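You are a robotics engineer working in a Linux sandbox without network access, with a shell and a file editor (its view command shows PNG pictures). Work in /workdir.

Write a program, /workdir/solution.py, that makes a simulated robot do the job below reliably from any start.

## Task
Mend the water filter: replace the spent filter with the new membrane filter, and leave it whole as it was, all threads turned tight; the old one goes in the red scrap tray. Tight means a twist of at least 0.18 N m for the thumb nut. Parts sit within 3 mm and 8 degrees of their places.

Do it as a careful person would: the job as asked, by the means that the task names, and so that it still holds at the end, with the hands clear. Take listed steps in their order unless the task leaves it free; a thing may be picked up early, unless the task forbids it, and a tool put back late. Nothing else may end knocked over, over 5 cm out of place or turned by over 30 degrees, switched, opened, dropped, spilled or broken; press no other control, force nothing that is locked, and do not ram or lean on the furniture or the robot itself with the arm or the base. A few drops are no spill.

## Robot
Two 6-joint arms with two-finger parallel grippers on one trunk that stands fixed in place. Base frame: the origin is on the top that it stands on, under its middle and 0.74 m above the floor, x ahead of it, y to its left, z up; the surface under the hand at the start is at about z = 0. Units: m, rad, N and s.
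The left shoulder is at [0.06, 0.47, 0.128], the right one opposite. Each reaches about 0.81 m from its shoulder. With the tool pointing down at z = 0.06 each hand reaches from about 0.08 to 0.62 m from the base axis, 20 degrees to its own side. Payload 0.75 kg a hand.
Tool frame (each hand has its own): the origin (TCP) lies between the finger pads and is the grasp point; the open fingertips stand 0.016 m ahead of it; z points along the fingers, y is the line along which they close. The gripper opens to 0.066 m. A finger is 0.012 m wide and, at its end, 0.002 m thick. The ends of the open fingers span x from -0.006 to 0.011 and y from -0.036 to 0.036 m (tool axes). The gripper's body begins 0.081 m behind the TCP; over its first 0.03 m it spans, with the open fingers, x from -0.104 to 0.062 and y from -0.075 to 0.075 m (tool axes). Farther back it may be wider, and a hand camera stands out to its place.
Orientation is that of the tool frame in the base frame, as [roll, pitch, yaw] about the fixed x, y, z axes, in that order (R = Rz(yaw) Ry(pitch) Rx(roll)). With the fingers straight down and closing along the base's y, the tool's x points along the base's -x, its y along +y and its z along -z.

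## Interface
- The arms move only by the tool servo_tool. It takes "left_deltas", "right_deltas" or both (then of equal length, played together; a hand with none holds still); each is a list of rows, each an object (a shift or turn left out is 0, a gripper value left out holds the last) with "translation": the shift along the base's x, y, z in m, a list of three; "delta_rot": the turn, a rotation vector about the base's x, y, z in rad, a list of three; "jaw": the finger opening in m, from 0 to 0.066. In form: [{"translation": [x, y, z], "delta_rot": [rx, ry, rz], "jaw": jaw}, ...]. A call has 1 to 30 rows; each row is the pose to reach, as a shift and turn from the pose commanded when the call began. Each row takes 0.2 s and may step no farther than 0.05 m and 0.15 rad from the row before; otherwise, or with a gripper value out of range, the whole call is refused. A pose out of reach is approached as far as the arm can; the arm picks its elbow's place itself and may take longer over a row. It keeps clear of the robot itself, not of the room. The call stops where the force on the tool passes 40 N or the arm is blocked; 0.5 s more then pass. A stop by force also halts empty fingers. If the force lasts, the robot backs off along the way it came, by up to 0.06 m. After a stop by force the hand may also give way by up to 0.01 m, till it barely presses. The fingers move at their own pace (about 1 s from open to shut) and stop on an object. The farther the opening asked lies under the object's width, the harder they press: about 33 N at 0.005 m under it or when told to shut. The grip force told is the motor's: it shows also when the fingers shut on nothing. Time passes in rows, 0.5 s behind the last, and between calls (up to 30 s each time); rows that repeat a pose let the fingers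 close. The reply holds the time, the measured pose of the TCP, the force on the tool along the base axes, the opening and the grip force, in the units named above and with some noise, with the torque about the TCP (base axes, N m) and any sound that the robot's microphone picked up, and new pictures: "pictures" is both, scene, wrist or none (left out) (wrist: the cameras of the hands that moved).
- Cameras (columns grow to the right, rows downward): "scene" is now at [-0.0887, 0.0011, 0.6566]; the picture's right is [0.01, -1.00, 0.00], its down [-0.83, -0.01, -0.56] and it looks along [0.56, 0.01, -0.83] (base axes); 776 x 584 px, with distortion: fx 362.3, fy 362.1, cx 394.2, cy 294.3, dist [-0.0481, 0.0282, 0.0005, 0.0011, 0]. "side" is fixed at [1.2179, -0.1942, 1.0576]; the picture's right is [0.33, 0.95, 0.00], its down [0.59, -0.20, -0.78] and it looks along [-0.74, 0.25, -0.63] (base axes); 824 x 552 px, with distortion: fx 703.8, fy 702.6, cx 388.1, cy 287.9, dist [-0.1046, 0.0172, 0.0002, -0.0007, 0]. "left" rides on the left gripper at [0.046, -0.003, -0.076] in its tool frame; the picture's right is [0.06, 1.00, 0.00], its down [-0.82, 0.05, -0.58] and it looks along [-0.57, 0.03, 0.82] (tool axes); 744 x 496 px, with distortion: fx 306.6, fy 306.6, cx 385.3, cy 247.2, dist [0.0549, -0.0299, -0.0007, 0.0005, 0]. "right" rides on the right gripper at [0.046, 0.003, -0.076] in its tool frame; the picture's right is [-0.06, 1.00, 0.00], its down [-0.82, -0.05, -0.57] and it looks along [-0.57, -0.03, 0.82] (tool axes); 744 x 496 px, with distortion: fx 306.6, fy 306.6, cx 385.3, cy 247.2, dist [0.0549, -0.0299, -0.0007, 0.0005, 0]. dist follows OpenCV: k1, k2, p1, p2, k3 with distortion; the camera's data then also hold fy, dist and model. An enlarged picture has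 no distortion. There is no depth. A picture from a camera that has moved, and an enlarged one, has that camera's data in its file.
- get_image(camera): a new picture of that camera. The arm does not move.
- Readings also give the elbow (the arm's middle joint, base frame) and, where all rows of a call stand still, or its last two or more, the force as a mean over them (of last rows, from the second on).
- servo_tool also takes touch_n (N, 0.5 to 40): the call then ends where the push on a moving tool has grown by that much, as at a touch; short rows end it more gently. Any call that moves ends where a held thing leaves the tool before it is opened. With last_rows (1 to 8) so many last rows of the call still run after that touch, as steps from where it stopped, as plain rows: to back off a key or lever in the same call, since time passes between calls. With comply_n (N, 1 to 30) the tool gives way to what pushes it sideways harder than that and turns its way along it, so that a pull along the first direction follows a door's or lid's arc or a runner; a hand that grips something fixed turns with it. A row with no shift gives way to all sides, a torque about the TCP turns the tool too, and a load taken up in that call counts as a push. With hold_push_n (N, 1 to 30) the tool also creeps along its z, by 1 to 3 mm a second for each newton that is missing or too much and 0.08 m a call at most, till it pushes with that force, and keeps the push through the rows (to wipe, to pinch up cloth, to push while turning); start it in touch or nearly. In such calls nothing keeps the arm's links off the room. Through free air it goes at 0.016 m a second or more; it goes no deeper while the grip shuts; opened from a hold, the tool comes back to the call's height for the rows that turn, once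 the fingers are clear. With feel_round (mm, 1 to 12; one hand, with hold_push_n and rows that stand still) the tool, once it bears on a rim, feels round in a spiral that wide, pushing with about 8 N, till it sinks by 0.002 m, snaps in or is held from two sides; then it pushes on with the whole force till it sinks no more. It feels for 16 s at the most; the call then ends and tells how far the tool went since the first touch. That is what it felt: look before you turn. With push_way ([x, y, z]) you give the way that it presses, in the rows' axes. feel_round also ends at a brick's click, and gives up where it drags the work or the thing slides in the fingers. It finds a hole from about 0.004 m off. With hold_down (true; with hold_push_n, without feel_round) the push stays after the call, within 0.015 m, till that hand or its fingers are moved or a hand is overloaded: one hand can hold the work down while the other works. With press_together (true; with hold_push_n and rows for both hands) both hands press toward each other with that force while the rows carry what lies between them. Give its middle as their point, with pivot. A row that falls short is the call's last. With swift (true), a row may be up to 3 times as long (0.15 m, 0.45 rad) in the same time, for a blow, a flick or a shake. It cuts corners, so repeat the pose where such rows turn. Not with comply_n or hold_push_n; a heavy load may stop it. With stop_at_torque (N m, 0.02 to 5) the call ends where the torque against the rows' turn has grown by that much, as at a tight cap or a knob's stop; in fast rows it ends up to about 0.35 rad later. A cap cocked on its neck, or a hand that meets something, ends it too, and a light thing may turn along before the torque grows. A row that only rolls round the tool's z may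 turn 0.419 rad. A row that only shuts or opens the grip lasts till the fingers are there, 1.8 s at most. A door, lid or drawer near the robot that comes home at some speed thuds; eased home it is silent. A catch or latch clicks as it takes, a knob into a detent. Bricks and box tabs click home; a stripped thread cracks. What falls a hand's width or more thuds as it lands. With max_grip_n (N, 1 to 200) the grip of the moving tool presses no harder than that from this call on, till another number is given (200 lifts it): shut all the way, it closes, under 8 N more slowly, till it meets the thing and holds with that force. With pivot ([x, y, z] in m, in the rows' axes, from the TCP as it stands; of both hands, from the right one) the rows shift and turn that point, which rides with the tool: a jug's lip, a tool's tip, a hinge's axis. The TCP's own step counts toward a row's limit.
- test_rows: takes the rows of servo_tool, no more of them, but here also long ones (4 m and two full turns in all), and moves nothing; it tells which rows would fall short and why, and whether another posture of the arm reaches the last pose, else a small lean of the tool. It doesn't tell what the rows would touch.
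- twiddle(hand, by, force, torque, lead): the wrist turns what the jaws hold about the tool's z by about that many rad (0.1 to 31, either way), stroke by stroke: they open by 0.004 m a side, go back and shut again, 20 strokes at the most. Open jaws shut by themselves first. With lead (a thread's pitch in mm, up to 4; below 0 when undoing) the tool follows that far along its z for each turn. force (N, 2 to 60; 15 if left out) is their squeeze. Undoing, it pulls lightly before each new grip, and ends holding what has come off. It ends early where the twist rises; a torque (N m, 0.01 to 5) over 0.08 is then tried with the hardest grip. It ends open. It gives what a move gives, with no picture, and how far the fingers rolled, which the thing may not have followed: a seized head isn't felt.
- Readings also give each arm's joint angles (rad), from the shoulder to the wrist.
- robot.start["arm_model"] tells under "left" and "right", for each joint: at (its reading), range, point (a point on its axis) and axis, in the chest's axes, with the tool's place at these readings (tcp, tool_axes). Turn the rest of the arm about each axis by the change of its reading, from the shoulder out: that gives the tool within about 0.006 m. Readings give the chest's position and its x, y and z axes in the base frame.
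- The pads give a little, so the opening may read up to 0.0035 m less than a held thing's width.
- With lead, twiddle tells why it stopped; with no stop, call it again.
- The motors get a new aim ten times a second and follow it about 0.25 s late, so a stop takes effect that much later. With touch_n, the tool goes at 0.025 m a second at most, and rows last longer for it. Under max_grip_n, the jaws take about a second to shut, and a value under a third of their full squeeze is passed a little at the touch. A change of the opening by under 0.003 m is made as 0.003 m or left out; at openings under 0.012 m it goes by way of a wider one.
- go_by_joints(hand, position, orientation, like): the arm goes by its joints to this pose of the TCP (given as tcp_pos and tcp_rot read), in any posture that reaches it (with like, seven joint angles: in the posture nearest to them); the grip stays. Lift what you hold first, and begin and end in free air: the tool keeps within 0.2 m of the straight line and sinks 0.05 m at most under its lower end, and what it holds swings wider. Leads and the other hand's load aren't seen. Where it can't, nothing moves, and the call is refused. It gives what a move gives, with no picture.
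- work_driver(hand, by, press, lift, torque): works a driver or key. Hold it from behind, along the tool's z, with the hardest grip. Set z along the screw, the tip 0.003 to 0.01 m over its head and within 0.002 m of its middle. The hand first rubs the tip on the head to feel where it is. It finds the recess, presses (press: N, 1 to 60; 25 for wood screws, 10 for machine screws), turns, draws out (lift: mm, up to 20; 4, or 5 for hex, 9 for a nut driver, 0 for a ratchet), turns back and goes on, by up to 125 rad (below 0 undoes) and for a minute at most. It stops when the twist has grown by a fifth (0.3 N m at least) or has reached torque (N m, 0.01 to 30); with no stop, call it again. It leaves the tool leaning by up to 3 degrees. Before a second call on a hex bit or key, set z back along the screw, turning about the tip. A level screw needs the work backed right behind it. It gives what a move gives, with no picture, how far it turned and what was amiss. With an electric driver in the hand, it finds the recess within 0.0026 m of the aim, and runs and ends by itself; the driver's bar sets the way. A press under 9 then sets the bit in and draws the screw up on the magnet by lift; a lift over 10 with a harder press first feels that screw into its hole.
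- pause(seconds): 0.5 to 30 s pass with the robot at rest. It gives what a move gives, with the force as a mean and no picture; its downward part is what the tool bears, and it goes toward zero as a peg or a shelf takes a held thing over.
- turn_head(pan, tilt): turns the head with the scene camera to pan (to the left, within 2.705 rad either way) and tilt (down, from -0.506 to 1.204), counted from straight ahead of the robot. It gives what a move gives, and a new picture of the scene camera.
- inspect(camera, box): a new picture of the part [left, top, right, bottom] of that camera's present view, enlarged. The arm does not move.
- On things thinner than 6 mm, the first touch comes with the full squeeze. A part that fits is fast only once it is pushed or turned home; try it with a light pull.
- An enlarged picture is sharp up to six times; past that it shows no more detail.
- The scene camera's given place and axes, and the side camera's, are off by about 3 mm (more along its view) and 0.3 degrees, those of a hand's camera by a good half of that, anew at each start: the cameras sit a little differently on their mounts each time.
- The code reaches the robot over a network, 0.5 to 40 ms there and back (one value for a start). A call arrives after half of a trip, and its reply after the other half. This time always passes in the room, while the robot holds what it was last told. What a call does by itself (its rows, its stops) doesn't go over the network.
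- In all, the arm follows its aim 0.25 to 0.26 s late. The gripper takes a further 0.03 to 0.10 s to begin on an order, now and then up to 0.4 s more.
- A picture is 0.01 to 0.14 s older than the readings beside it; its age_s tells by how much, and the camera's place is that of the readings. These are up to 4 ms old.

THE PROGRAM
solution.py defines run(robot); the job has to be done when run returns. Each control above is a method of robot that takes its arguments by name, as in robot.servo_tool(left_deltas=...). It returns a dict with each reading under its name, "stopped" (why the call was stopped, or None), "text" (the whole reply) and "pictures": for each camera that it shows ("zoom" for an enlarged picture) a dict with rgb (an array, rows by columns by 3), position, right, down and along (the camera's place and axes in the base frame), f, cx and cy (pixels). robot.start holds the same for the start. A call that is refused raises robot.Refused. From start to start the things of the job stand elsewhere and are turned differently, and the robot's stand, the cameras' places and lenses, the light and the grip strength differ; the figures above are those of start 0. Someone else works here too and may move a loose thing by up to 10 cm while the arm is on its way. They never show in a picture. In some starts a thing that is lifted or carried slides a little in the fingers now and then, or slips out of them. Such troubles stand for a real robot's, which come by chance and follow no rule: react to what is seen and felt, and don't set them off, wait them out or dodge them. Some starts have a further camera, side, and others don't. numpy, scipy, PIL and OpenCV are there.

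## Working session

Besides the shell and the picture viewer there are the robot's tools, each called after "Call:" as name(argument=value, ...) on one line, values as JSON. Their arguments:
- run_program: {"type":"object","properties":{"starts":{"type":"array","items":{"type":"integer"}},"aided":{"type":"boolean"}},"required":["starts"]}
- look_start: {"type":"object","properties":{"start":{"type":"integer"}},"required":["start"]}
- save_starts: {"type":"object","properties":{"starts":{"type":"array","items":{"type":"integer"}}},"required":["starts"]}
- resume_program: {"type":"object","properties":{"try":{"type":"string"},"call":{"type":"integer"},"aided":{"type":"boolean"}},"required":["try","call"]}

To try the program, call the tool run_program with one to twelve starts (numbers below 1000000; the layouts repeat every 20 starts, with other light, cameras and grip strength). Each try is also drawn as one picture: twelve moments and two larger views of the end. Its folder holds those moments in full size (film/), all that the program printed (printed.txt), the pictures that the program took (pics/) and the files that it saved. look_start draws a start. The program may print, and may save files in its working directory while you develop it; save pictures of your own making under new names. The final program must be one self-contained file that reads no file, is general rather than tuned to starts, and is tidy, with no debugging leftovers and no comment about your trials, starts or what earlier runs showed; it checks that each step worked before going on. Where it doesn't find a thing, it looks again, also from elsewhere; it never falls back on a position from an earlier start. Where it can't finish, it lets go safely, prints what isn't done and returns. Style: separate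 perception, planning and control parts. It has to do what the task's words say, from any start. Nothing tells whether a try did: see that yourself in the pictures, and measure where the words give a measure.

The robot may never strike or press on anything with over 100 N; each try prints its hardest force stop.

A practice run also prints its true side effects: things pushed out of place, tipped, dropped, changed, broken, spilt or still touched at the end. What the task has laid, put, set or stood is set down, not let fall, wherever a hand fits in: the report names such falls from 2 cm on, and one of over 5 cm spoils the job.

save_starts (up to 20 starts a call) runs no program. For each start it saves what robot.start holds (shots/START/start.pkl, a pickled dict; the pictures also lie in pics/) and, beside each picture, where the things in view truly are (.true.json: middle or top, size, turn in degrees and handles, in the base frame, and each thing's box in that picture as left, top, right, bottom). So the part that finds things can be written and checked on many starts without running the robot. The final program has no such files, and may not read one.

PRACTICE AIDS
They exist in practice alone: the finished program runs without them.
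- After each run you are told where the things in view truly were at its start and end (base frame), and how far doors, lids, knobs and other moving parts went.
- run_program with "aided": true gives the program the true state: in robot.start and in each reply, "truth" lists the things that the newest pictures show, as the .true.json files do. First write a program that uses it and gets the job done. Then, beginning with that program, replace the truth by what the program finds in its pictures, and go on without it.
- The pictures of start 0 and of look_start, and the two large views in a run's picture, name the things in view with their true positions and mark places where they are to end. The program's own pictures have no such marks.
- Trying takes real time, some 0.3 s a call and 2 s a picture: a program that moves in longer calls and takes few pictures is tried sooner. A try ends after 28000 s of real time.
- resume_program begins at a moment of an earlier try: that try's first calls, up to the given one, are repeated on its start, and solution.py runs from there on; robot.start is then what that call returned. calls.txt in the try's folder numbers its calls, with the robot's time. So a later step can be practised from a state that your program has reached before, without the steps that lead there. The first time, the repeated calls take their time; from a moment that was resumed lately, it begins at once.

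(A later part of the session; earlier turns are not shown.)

```bash
cd /workdir; cat src/h_job.py src/i_run.py src/z_dev.py
```

```text
# ======================================================================================
# The job. Each step can be begun again from wherever a trouble has left it
# ======================================================================================

# Forces in newtons, twists in newton metres
UNDO_PULL, THREAD_PUSH = 3.0, 2.5
LINK_PUSH = (3, 6, 9, 12, 16, 20)
BEARING_TWIST, TIGHT_TWIST, AMPLE_TWIST = 0.12, 0.18, 0.30
ATTEMPTS = 5


class Job:
    def __init__(self, robot):
        self.robot = robot
        self.scene = Scene()
        self.hands = {side: Hand(robot, side, self.scene) for side in SIDES}
        self.bar_room = []

    def steps(self):
        return [("look the kit over", self.prepare, ()),
                ("pull the right pipe link off", self.pull_link, ("right",)),
                ("pull the left pipe link off", self.pull_link, ("left",)),
                ("unscrew the left thumb nut", self.unscrew_nut, ("left",)),
                ("unscrew the right thumb nut", self.unscrew_nut, ("right",)),
                ("lift the clamp bar off", self.lift_bar, ()),
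                ("put the spent filter in the scrap tray", self.scrap_filter, ()),
                ("put the new filter in", self.fit_filter, ()),
                ("put the clamp bar back", self.fit_bar, ()),
                ("put the right thumb nut on", self.fit_nut, ("right",)),
                ("screw the right thumb nut tight", self.screw_nut, ("right",)),
                ("put the left thumb nut on", self.fit_nut, ("left",)),
                ("screw the left thumb nut tight", self.screw_nut, ("left",)),
                ("push the left pipe link on", self.fit_link, ("left",)),
                ("push the right pipe link on", self.fit_link, ("right",)),
                ("clear the hands", self.clear_hands, ())]

    def perform(self, text, step, arguments):
        """Does a step, with a fresh look at everything after each trouble. Tells whether it worked."""
        for attempt in range(ATTEMPTS):
            try:
                if attempt:
                    self.recover()
                step(*arguments)
                return True
            except Trouble as trouble:
                print(f"While trying to {text}: {trouble}.")
        return False

    # ---- Keeping track of things ----

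    def overview(self):
        return View(self.robot.get_image(camera="scene")["pictures"]["scene"])

    def screens(self):
        return [Body("hand", gripper_solids() + finger_solids(hand.arm.width), hand.arm.pose)
                for hand in self.hands.values()]

    def prepare(self):
        scene = self.scene
        if not scene.survey(self.overview()):
            for hand in self.hands.values():
                hand.arm.move(hand.home, TRAVEL_SPEED)
            if not scene.survey(self.overview()):
                raise Trouble("the rack is not seen")
        for hand in self.hands.values():
            hand.calibrate()
            hand.arm.anchor()
            hand.rest()
            hand.look()
        for part in (scene.tray, scene.fresh):
            part.place = scene.board.place
            self.search(part)
        planner = self.hands["right"].planner
        grip = planner.grip(scene.bar, [scene.bar.place], np.pi / 2)
        self.bar_room = [scene.bar.stand_in(planner.parking(scene.bar, grip))]

    def recover(self):
        scene = self.scene
        for hand in self.hands.values():
            hand.back_off()
        self.clear_hands()
        if not scene.survey(self.overview()):
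            raise Trouble("the rack is not seen")
        for part in scene.parts:
            if part.state == LOST:
                self.search(part)

    def views(self, point):
        """One picture after another of the place round a point: from the head, then from the hands."""
        view = self.overview()
        self.scene.register(view)
        yield view
        for hand in sorted(self.hands.values(), key=lambda hand: -hand.arm.sign * point[1]):
            for heading in (0, -hand.arm.sign * np.pi / 2, hand.arm.sign * np.pi / 2):
                try:
                    self.use(hand.side).look_at(np.r_[point[:2], max(point[2], 0.12)], [heading])
                except Trouble:
                    continue
                yield hand.view

    def search(self, part):
        """Finds a part that has gone from its place."""
        scene, last = self.scene, part.centre
        for view in self.views(last):
            if any(scene.find(view, part, last, reach, self.screens()) for reach in (0.15, 0.45)):
                if part is scene.fresh:
                    scene.label_votes[:] = 0
                    scene.read_label(view, self.screens())
                return
        raise Trouble(f"the {part.name} is nowhere to be seen")

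    # ---- Handling parts ----

    def use(self, side):
        """The hand of this side, with the other one out of its way."""
        self.hands["left" if side == "right" else "right"].rest()
        return self.hands[side]

    def clear_hands(self):
        for hand in self.hands.values():
            hand.rest()

    def fetch(self, hand, part, heading, *places):
        """Has the hand take a part and lift it clear, with a grip that also serves at these places."""
        if hand.held is not part:
            if part.tilt > 20 * DEG:
                raise Trouble(f"the {part.name} lies on its side")
            hand.surround(part, hand.planner.grip(part, [part.place, *places], heading))
            hand.close_on(part)
            hand.draw_out()

    def park(self, hand):
        scene, part = self.scene, hand.held
        if part.round:
            hand.hold = hand.hold @ upright(ORIGIN, heading_of(hand.arm.pose) - yaw_of(hand.where()))
        taken = [scene.spent.stand_in(scene.tray.place)] + self.bar_room * (part is not scene.bar)
        place = hand.planner.parking(part, inverse(hand.hold), taken)
        hand.set_down(lambda: place)

    def install(self, hand, part, place, heading, forces, *guides):
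        """Takes a part to its seat, place(), which the guides help to find, and sees that it sits there."""
        self.fetch(hand, part, heading, place())
        hand.feel_in(place, *guides)
        hand.push_home(place(), forces)
        hand.open(FITTED)
        part.place = upright((*part.place[:2, 3], place()[2, 3]), yaw_of(part.place))
        hand.retreat()
        hand.look(part)
        hand.confirm(part)

    # ---- The thumb nuts ----

    def on_stud(self, side, height):
        height = np.clip(height, NUT_Z, THREAD_Z)
        return upright((*self.scene.studs[side].place[:2, 3], height), yaw_of(self.scene.nuts[side].place))

    def over_stud(self, side, height):
        """The tool's pose on the stud's axis, with the pads at a nut that is this high; the roll stays."""
        place = (*self.scene.studs[side].place[:2, 3], height + self.scene.nuts[side].grasp.height)
        return pose(place, pointing_down(heading_of(self.hands[side].arm.pose))) @ pose(-EZ * PAD[2])

    def reach_nut(self, side):
        hand, nut = self.hands[side], self.scene.nuts[side]
        hand.surround(nut, pose(EZ * nut.grasp.height, pointing_down(-yaw_of(nut.place))) @ pose(-EZ * PAD[2]))

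    def regrip_nut(self, side, winding):
        """Turns the open fingers round the nut to where a stroke begins, centres them and shuts them."""
        hand, nut = self.hands[side], self.scene.nuts[side]
        goal = lambda: self.over_stud(side, max(nut.place[2, 3], NUT_Z))
        hand.arm.settle(goal(), EZ * PAD[2], tolerance(3.0, 2.0, 3.0, 20))
        hand.arm.wind(winding)
        hand.steer(goal, EZ * PAD[2], tolerance(1.0, 1.5, 1.5, 20), nut)
        hand.close_on(nut)

    def unscrew_nut(self, side):
        hand, nut = self.use(side), self.scene.nuts[side]
        if nut.state == FITTED:
            self.reach_nut(side)
            for _ in range(16):
                self.regrip_nut(side, ROLL_RANGE)
                before = hand.height()
                hand.arm.wind(-ROLL_RANGE, UNDO_PULL * EZ)
                if hand.press(before + 0.007, [5]):
                    break
                hand.open(FITTED)
                nut.place = self.on_stud(side, before + THREAD_LEAD * ROLL_RANGE / np.pi)
            else:
                raise Trouble(f"the {nut.name} does not come off")
            hand.arm.move(self.over_stud(side, STUD_TOP + 0.025))
            hand.look()
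        if hand.held:
            self.park(hand)

    def fit_nut(self, side):
        hand, nut = self.use(side), self.scene.nuts[side]
        if nut.state != FITTED:
            self.install(hand, nut, lambda: self.on_stud(side, THREAD_Z), 0.0, TOUCH)

    def run_down(self, hand):
        """Turns the held nut clockwise, bit by bit, till the wrist's range ends or the nut bears on
        something. Tells whether it does."""
        arm = hand.arm
        push = THREAD_PUSH if hand.height() > THREAD_Z - THREAD_LEAD else 1.0
        for winding in np.linspace(-ROLL_RANGE, ROLL_RANGE, 6)[1:]:
            arm.wind(winding, -push * EZ, dwell=1)
            hand.check()
            if arm.twist() > BEARING_TWIST:
                return True
        return False

    def tighten(self, hand):
        """Twists the held nut harder and harder till the twist is ample or grows no more. Tells the twist."""
        arm, twists = hand.arm, []
        for winding in arm.winding + np.arange(1, 13) * 0.03:
            arm.wind(winding, dwell=2)
            hand.check()
            twists.append(arm.twist())
            if twists[-1] > 0.45:
                return twists[-1]
        return float(np.median(twists[-3:]))

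    def screw_nut(self, side):
        hand, nut = self.use(side), self.scene.nuts[side]
        self.reach_nut(side)
        bears = False
        for _ in range(16):
            self.regrip_nut(side, -ROLL_RANGE)
            before = hand.height()
            twist = self.tighten(hand) if bears else 0.0
            bears = twist > BEARING_TWIST or self.run_down(hand)
            turns = (hand.arm.winding + ROLL_RANGE) / (2 * np.pi)
            hand.open(FITTED)
            nut.place = self.on_stud(side, before - THREAD_LEAD * turns)
            if twist > TIGHT_TWIST:
                break
        else:
            raise Trouble(f"the {nut.name} does not get tight")
        hand.retreat()
        hand.look(nut)
        hand.confirm(nut)
        if nut.place[2, 3] > NUT_Z + 0.002:
            raise Trouble(f"the {nut.name} is jammed above the bar")
        print(f"The {nut.name} is tight: {twist:.2f} N m.")

    # ---- The links, the bar and the filters ----

    def pull_link(self, side):
        hand, link = self.use(side), self.scene.links[side]
        if link.state != LOOSE:
            self.fetch(hand, link, -hand.arm.sign * np.pi / 2)
            self.park(hand)

    def lift_bar(self):
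        hand, bar = self.use("right"), self.scene.bar
        if bar.state != LOOSE:
            self.fetch(hand, bar, np.pi / 2)
            self.park(hand)

    def scrap_filter(self):
        hand, spent, tray = self.use("left"), self.scene.spent, self.scene.tray
        if spent.state != LOOSE or not self.scene.in_tray(spent):
            self.fetch(hand, spent, -np.pi / 3)
            yaw = yaw_of(hand.where())
            hand.set_down(lambda: upright(tray.place[:3, 3] + EZ * TRAY_FLOOR, yaw), tray)
            hand.confirm(spent)

    def study_label(self, hand):
        """Looks at an edge of the new filter's label from close by, so that it can face as the others do."""
        fresh = self.scene.fresh
        for edges in ((1, -1), (-1, 1)):
            headings = yaw_of(fresh.place) + np.array(edges) * LABEL_HALF_ANGLE
            hand.look_at(apply(fresh.place, EZ * FILTER_HEIGHT), headings, fresh)
            hand.confirm(fresh)
            if self.scene.read_label(hand.view, [hand.fingers]) < 3 * DEG:
                break

    def fit_filter(self):
        hand, fresh = self.use("right"), self.scene.fresh
        if fresh.state == LOOSE:
            self.study_label(hand)
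        self.install(hand, fresh, lambda: self.scene.seat_of(fresh), 0.0, NUDGE)

    def fit_bar(self):
        studs = self.scene.studs
        place = lambda: across(studs["left"].place[:3, 3], studs["right"].place[:3, 3], BAR_Z)
        self.install(self.use("right"), self.scene.bar, place, np.pi / 2, NUDGE)

    def fit_link(self, side):
        hand, filters = self.use(side), self.scene.in_slots()
        pair = filters[:2] if side == "left" else filters[2:]
        place = lambda: across(*(apply(part.place, EZ * FILTER_HEIGHT) for part in pair), LINK_Z)
        self.install(hand, self.scene.links[side], place, -hand.arm.sign * np.pi / 2, LINK_PUSH, *pair)

    def give_up(self):
        """Puts down what the hands hold, and draws them back."""
        for hand in self.hands.values():
            for action in (hand.back_off, lambda: hand.held and self.park(hand), hand.rest):
                try:
                    action()
                except Trouble as trouble:
                    print(f"While letting go: {trouble}.")


def run(robot):
    job = Job(robot)
    steps = job.steps()
    for number, step in enumerate(steps):
        if not job.perform(*step):
            job.give_up()
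            print("Not done: " + "; ".join(text for text, _, _ in steps[number:]) + ".")
            return
    print("The water filter is mended.")

import pickle, time, os, glob, traceback
def fmt(v,k=1e3): return '['+' '.join('%.1f'%(x*k) for x in np.ravel(v))+']'
def fpose(e): return fmt(e[:3])+fmt(e[3:],1/DEG)
class Rec:
    def __init__(s, robot):
        s._r=robot; s.start=robot.start; s.Refused=robot.Refused; s.n=0; s.tag=''; s.t0=time.time(); s.clock=robot.start['clock']; s.truth=None
        s._keep('start',{},robot.start)
    def _keep(s,name,kw,r):
        q={k:v for k,v in r.items() if k!='pictures'}
        q['pictures']={c:{k:(v if k!='rgb' else cv2.imencode('.png',v)[1]) for k,v in p.items()} for c,p in (r.get('pictures') or {}).items()}
        with open('log.pkl','ab') as f: pickle.dump((s.n,s.tag,name,kw,q),f)
        s.last=r; s.clock=r.get('clock',s.clock)
        if r.get('pictures'): s.truth=r.get('truth')
    def __getattr__(s,name):
        def call(**kw):
            r=getattr(s._r,name)(**kw); s.n+=1
            s._keep(name,kw,r)
            if r.get('stopped') or r.get('heard'): T('     !!',name,r.get('stopped'),r.get('heard'))
            return r
        return call
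REC=None; JOB=None
def T(*a):
    with open('trace.txt','a') as f: print('#%d t%.0f'%(REC.n,REC.clock),*a,file=f)
import builtins
def print(*a,**k):
    builtins.print(*a,**k)
    if not k and REC: T('PRINT',*a)
def state(job):
    S=job.scene
    d=dict(colours=[p.material for p in S.filters],board=S.board.place,rack=S.rack.place,parts={p.name:(p.place,p.state) for p in S.parts},
           scene={k:v for k,v in vars(S).items() if isinstance(v,(float,int,np.ndarray))},room=[b.place for b in job.bar_room],
           job={k:v for k,v in vars(job).items() if isinstance(v,(float,int,np.ndarray,set))})
    for side,h in job.hands.items():
        plain=lambda o:{k:v for k,v in vars(o).items() if isinstance(v,(float,bool,np.ndarray))}
        d[side]=dict(hand=plain(h),held=h.held and h.held.name,arm=plain(h.arm),chain=plain(h.arm.chain),lag=plain(h.arm.lag))
    return d
def restore(job,d):
    S=job.scene; S.stock(d['colours']); S.board.place=d['board']; S.rack.place=d['rack']; vars(S).update(d['scene']); vars(job).update(d.get('job',{}))
    for p in S.parts: p.place,p.state=d['parts'][p.name]
    job.bar_room=[S.bar.stand_in(p) for p in d['room']]
    for side,h in job.hands.items():
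        e=d[side]; h.hold=None; vars(h).update(e['hand']); h.held=([p for p in S.parts if p.name==e['held']]+[None])[0]
        vars(h.arm).update(e['arm']); vars(h.arm.chain).update(e['chain']); vars(h.arm.lag).update(e['lag'])
TRUE={'spent filter':'spent filter','new filter':'new membrane filter','clamp bar':'clamp bar','scrap tray':'red scrap tray','white filter':'sediment filter','blue filter':'carbon filter','green filter':'polishing filter'}
def vs_truth(part):
    name=TRUE.get(part.name) or part.name.split(' ',1)[1]
    tr=[t for t in REC.truth or [] if t['name']==name]; rk=[t for t in REC.truth or [] if t['name']=='blue kit board']
    if not tr or not rk: return part.name+':-'
    c=part.centre-np.r_[JOB.scene.board.place[:2,3]-rk[0]['centre'][:2],0]
    t=min(tr,key=lambda t:norm(np.array(t['centre'])-c))
    return '%s err%s z%.1f tilt %.1f/%s'%(part.name,fmt(c-t['centre']),part.place[2,3]*1e3,part.tilt/DEG,t['tilt'])+('' if part.round and 'filter' not in name else ' yaw %.1f/%.0f'%(yaw_of(part.place)/DEG,t['yaw']+90))
def hook(cls,name,after):
    f=getattr(cls,name)
    def g(s,*a,**k):
        arm=s.arm if hasattr(s,'arm') else s
        pre=arm.pose if hasattr(arm,'pose') else None
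        if name=='locate':
            with open('looks.pkl','ab') as fh: pickle.dump((REC.n,s.side,[p.name for p in (a[1] if len(a)>1 else ())],state(JOB)),fh)
        r=f(s,*a,**k); after(s,a,k,r,pre); return r
    setattr(cls,name,g)
def a_locate(h,a,k,r,pre):
    S=h.scene; parts=list(a[1] if len(a)>1 else ())+[h.held]*(h.held is not None)
    T(h.side[0],'look',r,'%.2f/%d'%agreement(h.outlines,[b for b in S.bodies() if b is not h.held]),'corr',fpose(difference(h.arm.pose,pre)),'|',*['%s %.2f/%d;'%(vs_truth(p),*agreement(h.outlines,[p])) for p in parts],
      *(['hold',fpose(difference(h.hold,h.hold0))] if h.held and getattr(h,'hold0',None) is not None else []))
def rel(arm): return fmt(arm.pose[:3,3]-JOB.scene.rack.place[:3,3])
def install():
    hook(Hand,'locate',a_locate)
    hook(Arm,'move',lambda s,a,k,r,p:T(s.side[0],'move',rel(s),'miss',fpose(difference(a[0],s.pose))))
    hook(Arm,'settle',lambda s,a,k,r,p:T(s.side[0],'settle',fpose(difference(a[0]@pose(a[1]),p@pose(a[1]))),'->',fpose(difference(a[0]@pose(a[1]),s.pose@pose(a[1])))))
    hook(Arm,'push',lambda s,a,k,r,p:T(s.side[0],'push',a[0][2],'moved',fpose(difference(s.pose,p)),rel(s),'F',s.force,'w',s.width))
    hook(Arm,'grip',lambda s,a,k,r,p:T(s.side[0],'grip',a,'moved',fpose(difference(s.pose,p)),'w',s.width))
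    hook(Arm,'wind',lambda s,a,k,r,p:T(s.side[0],'wind %.2f'%a[0],'lag %.1f'%((a[0]-s.winding)*1e3),'Tz',s.torque[2],'twist %.3f'%s.twist(),'moved',fmt((s.pose-p)[:3,3]),rel(s),'w',s.width))
    hook(Groping,'missed',lambda s,a,k,r,p:T('   MISSED',fpose(a[0])))
    hook(Scene,'find',lambda s,a,k,r,p:T('   find',r,a[3],a[1].state,vs_truth(a[1])))
    hook(Scene,'read_label',lambda s,a,k,r,p:T('   label +-%.0f'%(r/DEG),vs_truth(s.fresh)))
    hook(Job,'recover',lambda s,a,k,r,p:T('   recovered'))
    hook(Hand,'go',lambda s,a,k,r,p:T(s.side[0],'go',rel(s.arm),'miss',fpose(difference(a[0],s.arm.pose)),'q',s.arm.joints.round(2),'lean %.0f'%(angle_between(-s.arm.pose[:3,2],EZ)/DEG)))
    hook(Hand,'close_on',lambda s,a,k,r,p:setattr(s,'hold0',s.hold))
def dev_run(robot,until=99):
    global REC,JOB
    REC=Rec(robot); install(); first=0
    number=int(os.getcwd().split('start')[-1].split('_')[0]); os.makedirs('/workdir/ck',exist_ok=True)
    if robot.start['clock']>0.5:
        cks=[pickle.load(open(f,'rb')) for f in glob.glob(f'/workdir/ck/{number}_*.ck')]
        key=lambda c:abs(c['clock']-robot.start['clock'])+1e3*norm(np.array(c['at'])-np.r_[robot.start['left_tcp_pos'],robot.start['right_tcp_pos']])
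        ck=min(cks,key=key); print('resume',ck['step'],ck['n'],key(ck))
        REC.start=pickle.load(open(f'/workdir/ck/{number}.start','rb')); JOB=Job(REC); restore(JOB,ck['state']); first=ck['step']; REC.n=ck['n']
    else:
        pickle.dump(dict(robot.start),open(f'/workdir/ck/{number}.start','wb')); JOB=Job(REC)
    for k,(text,step,args) in list(enumerate(JOB.steps()))[first:until]:
        T('=====',k,text)
        try: ok=JOB.perform(text,step,args)
        except Exception as e:
            T(traceback.format_exc()); print('CRASH',k,text,repr(e)); break
        if not ok: print('FAILED',k,text); JOB.give_up(); break
        if k in (2,4,5,6,8,12,15): REC.get_image(camera='scene')
        r=REC.pause(seconds=0.5)
        pickle.dump(dict(step=k+1,n=REC.n,clock=r['clock'],at=np.r_[r['left_tcp_pos'],r['right_tcp_pos']],state=state(JOB)),open(f'/workdir/ck/{number}_{os.path.basename(os.getcwd())[:3]}_{k+1}.ck','wb'))
        T('checkpoint',k+1)
    print('calls',REC.n,'clock',REC.clock,'real %.0f'%(time.time()-REC.t0))
```

```bash
cd /workdir; cat runs/009_start*/trace.txt | grep '!!' | sed 's/^#[0-9]* t[0-9]* *//' | cut -c1-110 | sort | uniq -c | sort -rn | head -12; grep -h "scrap tray err" runs/009_start*/trace.txt | grep look | sed 's/.*scrap tray[^;]* \([0-9.]*\/[0-9]*\);.*/\1/' | tr '\n' ' '; echo; cat mock.py | head -90
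```

```text
     33 !! servo_tool None pop
     22 !! servo_tool None snap
      4 !! servo_tool stopped in row 3 (right hand): the force on the tool passed its limit at 40 N (the readings are 
      4 !! servo_tool stopped in row 3 (left hand): the force on the tool passed its limit at 40 N (the readings are f
      1 !! servo_tool stopped in row 3 (right hand): the force on the tool passed its limit at 41 N (the readings are 
0.97/70 0.72/84 0.67/44 0.38/24 0.38/25 0.38/25 0.43/28 0.96/78 0.96/92 0.98/95 0.96/99 0.98/97 0.83/91 0.97/97 0.98/98 
"""A kinematic stand-in robot: catches crashes and planning failures before a real run. No hand pictures."""
import pickle, sys, os, json, numpy as np, shutil
from scipy.spatial.transform import Rotation as Rot
G={'__name__':'sol'}; exec(compile(open('/workdir/solution.py').read(),'solution.py','exec'),G); globals().update({k:v for k,v in G.items() if not k.startswith('__')})
class Mock:
    class Refused(Exception): pass
    def __init__(s,start):
        s.start=pickle.load(open(f'/workdir/shots/{start}/start.pkl','rb'))
        s.K={h:Chain(s.start['arm_model'][h],pose(s.start['chest position']),g) for h,g in SIDES.items()}
        s.q={h:s.K[h].zero.copy() for h in s.K}; s.aim={h:s.q[h].copy() for h in s.K}; s.w={h:.066 for h in s.K}; s.t=0; s.M={}; s.nutz={h:NUT_Z for h in s.K}; s.on={h:True for h in s.K}; s.pics=0
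        for h in s.K: s.M[h]=inverse(s.fk(h,s.q[h]))@View(s.start['pictures'][h]).told
    def fk(s,h,q): return s.K[h].forward(q)[0]
    def reply(s,**k):
        r=dict(stopped=None,text='',clock=s.t,pictures={})
        for h in s.K:
            T=s.fk(h,s.q[h]); q=np.zeros(7); q[JOINTS]=s.q[h]
            r.update({h+'_tcp_pos':list(T[:3,3]),h+'_tcp_rot':list(Rot.from_matrix(T[:3,:3]).as_euler('xyz')),h+'_force':[0,0,0],h+'_torque':[0,0,0],h+'_grip_width':s.w[h],h+'_gripper_force':0.,h+'_joint angles':list(q)})
        r.update(k); return r
    def step(s,h,aim):
        s.aim[h]=aim; free=aim-Lag.SAG*s.K[h].forward(aim)[1][2,:6]; old=s.q[h]
        q=np.clip(old,free-Lag.FRICTION,free+Lag.FRICTION)
        J=G['JOB']; H=J.hands[h]; S=J.scene; stop=None
        if H.held:
            P=s.fk(h,q)@H.hold; part=H.held; near=norm((P-S.seat_of(part))[:2,3])<0.02
            lo,hi=(part.seat[2,3] if near else MAT_TOP+TRAY_FLOOR*(norm((P-S.tray.place)[:2,3])<.05)),9
            if part in S.nuts.values() and near:
                if not s.on[h] and P[2,3]<THREAD_Z and S.fresh.state=='fitted': s.on[h]=True; s.nutz[h]=THREAD_Z
                if s.on[h]:
                    d=s.K[h].sign*(q[5]-old[5])*THREAD_LEAD/2/np.pi
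                    if s.nutz[h]+d<NUT_Z-1e-9 and d<0: q[5]=old[5]+(q[5]-old[5])*(NUT_Z-s.nutz[h])/d; stop='torque'; d=NUT_Z-s.nutz[h]
                    s.nutz[h]+=d; lo=hi=s.nutz[h]
                    if lo>THREAD_Z+.0002: s.on[h]=False; hi=9; s.nutz[h]=0
            z=np.clip(P[2,3],lo,hi)
            if z!=P[2,3]:
                q=q.copy()
                if abs((s.fk(h,old)@H.hold)[2,3]-z)<3e-4: q[:5]=old[:5]; P=s.fk(h,q)@H.hold
                q[1]+=(z-P[2,3])/s.K[h].forward(q)[1][2,1]
        s.q[h]=q; return stop
    def servo_tool(s,**kw):
        stop=None
        for h in s.K:
            rows=kw.get(h+'_deltas')
            if not rows: continue
            assert len(rows)<=30
            T0=s.fk(h,s.aim[h]); P=T0
            for row in rows:
                T=nudged(T0,np.r_[row.get('translation',[0,0,0]),row.get('delta_rot',[0,0,0])])
                v=turn_vector(P[:3,:3].T@T[:3,:3]); assert norm((T-P)[:3,3])<=.05 and norm(v)<=(.419 if norm(v[:2])<.003 else .15),v
                st=s.step(h,s.K[h].solve(T,s.aim[h])); P=T; s.t+=.2
                if 'jaw' in row:
                    s.t+=.8; s.w[h]=row['jaw']
                    if row['jaw']<.005:
                        J=G['JOB']; c=[p for p in J.scene.parts if p.grasp and p.state!='lost' and norm(apply(p.place,EZ*p.grasp.height)-apply(s.fk(h,s.q[h]),PAD))<.012]
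                        s.w[h]=(J.hands[h].held or c[0]).grasp.width-.002
                if st and 'stop_at_torque' in kw: stop=st; s.aim[h]=s.q[h]; break
        s.t+=.5
        return s.reply(stopped=stop)
    def pic(s,camera):
        p=dict(s.start['pictures'][camera]); s.pics+=1
        if camera in s.K:
            T=s.fk(camera,s.q[camera])@s.M[camera]; p.update(position=T[:3,3],right=T[:3,0],down=T[:3,1],along=T[:3,2])
        return p
    def get_image(s,camera): return dict(stopped=None,text='',pictures={camera:s.pic(camera)})
    def inspect(s,camera,box): return dict(stopped=None,text='',pictures={'zoom':s.pic(camera)})
    def go_by_joints(s,hand,position,orientation,like=None):
        s.step(hand,s.K[hand].solve(pose(position,Rot.from_euler('xyz',orientation).as_matrix()),s.q[hand])); return s.reply()
    def turn_head(s,**kw): return dict(s.reply(),pictures={'scene':s.pic('scene')})
    def pause(s,**kw): return s.reply()
def locate(h,view,parts=()):
    h.view,h.fingers=view,Body('fingers',finger_solids(h.arm.width)); h.ride(h.arm.pose); return True
Hand.locate=locate; Hand.sees=lambda h,p:True
class NoPng:
    def __getattr__(s,k): return (lambda *a:(0,None)) if k=='imencode' else getattr(cv2,k)
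G['cv2']=NoPng()
for n in sys.argv[1:]:
    d='/tmp/mock_start%d'%(900000+int(n)); shutil.rmtree(d,ignore_errors=True); os.makedirs(d); os.chdir(d)
    m=Mock(int(n)); G['run'](m); G['install']=lambda:None; print(n,'pictures',m.pics,flush=True)
os.system('rm -f /workdir/ck/9000*')
```

```bash
cd /workdir; for f in runs/009_start*/trace.txt; do awk '/=====/{s=$4} /!!/{ if ($0~/pop/) printf "pop@%s ", s; if ($0~/snap/) printf "snap@%s ", s; if ($0~/stopped/) printf "STOP@%s ", s}' $f; echo $f; done; grep -h "find " runs/009_start*/trace.txt | cut -c1-150 | sort -k1,1 | awk 'NR%3==0' | head -14; cat relook.py | head -40
```

```text
pop@1 snap@1 pop@1 pop@2 runs/009_start20/trace.txt
pop@1 pop@2 snap@13 snap@14 runs/009_start21/trace.txt
pop@1 pop@2 runs/009_start22/trace.txt
pop@1 pop@2 snap@13 STOP@13 pop@13 snap@13 STOP@13 pop@13 snap@13 snap@14 STOP@14 pop@14 snap@14 STOP@14 pop@14 snap@14 STOP@14 pop@14 snap@14 runs/009_start23/trace.txt
pop@1 pop@2 snap@13 STOP@13 pop@13 snap@13 snap@14 runs/009_start24/trace.txt
pop@1 pop@2 STOP@5 snap@13 runs/009_start25/trace.txt
pop@1 pop@2 runs/009_start26/trace.txt
pop@1 pop@2 runs/009_start27/trace.txt
pop@1 pop@2 snap@13 snap@14 runs/009_start28/trace.txt
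pop@1 pop@2 snap@13 STOP@13 pop@13 snap@13 snap@14 STOP@14 pop@14 snap@14 runs/009_start31/trace.txt
pop@1 pop@2 snap@13 snap@14 runs/009_start36/trace.txt
pop@1 pop@2 runs/009_start37/trace.txt
#10 t9    find False 0.15 lost scrap tray err[0.0 -268.0 -9.5] z0.0 tilt 0.0/0 yaw -0.3/0
#10 t9    find False 0.15 lost scrap tray:-
#10 t9    find False 0.15 lost scrap tray:-
#10 t9    find False 0.15 lost scrap tray:-
#10 t9    find True 0.45 loose scrap tray:-
#10 t9    find True 0.45 loose scrap tray:-
#10 t9    find True 0.45 loose scrap tray:-
#10 t9    find True 0.45 loose scrap tray:-
#11 t9    find False 0.15 lost new filter err[0.0 260.0 -9.5] z0.0 tilt 0.0/0 yaw -0.3/0
#11 t9    find False 0.15 lost new filter:-
#11 t9    find False 0.15 lost new filter:-
#11 t9    find False 0.15 lost new filter:-
#11 t9    find True 0.45 loose new filter:-
#11 t9    find True 0.45 loose new filter:-
"""relook.py RUN N [N...]: redo the logged looks with the present code and draw them"""
import sys,os,pickle,glob
import numpy as np
from PIL import Image
np.set_printoptions(precision=2,suppress=True,linewidth=200)
src=''.join(open(f'/workdir/src/{f}.py').read() for f in 'a_geom b_kit c_vision d_scene e_arm f_plan g_hand h_job z_dev'.split())
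exec(compile(src,'src','exec'))
D={}; exec(open('/workdir/dev.py').read(),D); loadlog,pic,tile=D['loadlog'],D['pic'],D['tile']
D.update({k:v for k,v in globals().items() if k in('Outline','cast','apply','inverse')}); draw=D['draw']
class Fake:
    Refused=Exception
    def __init__(s,L):
        s.start=dict(L[0][4]); s.start['pictures']={c:pic(L[0][4],c) for c in L[0][4]['pictures']}
def looks(run):
    out={}
    with open(sorted(glob.glob(f'/workdir/runs/{run}*/looks.pkl'))[0],'rb') as f:
        while True:
            try: l=pickle.load(f); out[l[0]]=l
            except EOFError: return out
def setup(run):
    L=loadlog(run); number=run.split('start')[1].split('_')[0]
    F=Fake(L)
    if 'arm_model' not in F.start or F.start['clock']>0.5: F.start=pickle.load(open(f'/workdir/ck/{number}.start','rb'))
    return {l[0]:l for l in L},looks(run),F
def prepare(ctx,n):
    L,K,F=ctx; _,side,names,st=K[n]; job=Job(F); restore(job,st); h=job.hands[side]
    return job,h,View(pic(L[n][4])),[p for p in job.scene.parts if p.name in names]
if __name__=='__main__':
    ctx=setup(sys.argv[1]); ims=[]
    for n in map(int,sys.argv[2:]):
        job,h,view,parts=prepare(ctx,n); pre=h.arm.pose
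        ok=h.locate(view,parts); print(n,ok,fpose(difference(h.arm.pose,pre)),[(b.name,)+agreement(h.outlines,[b]) for b in job.scene.bodies() if agreement(h.outlines,[b])[1]])
        ims.append(draw(view,job.scene.bodies()+[h.fingers],scale=1))
    tile(ims,min(2,len(ims)),'/workdir/v/relook.png')
```

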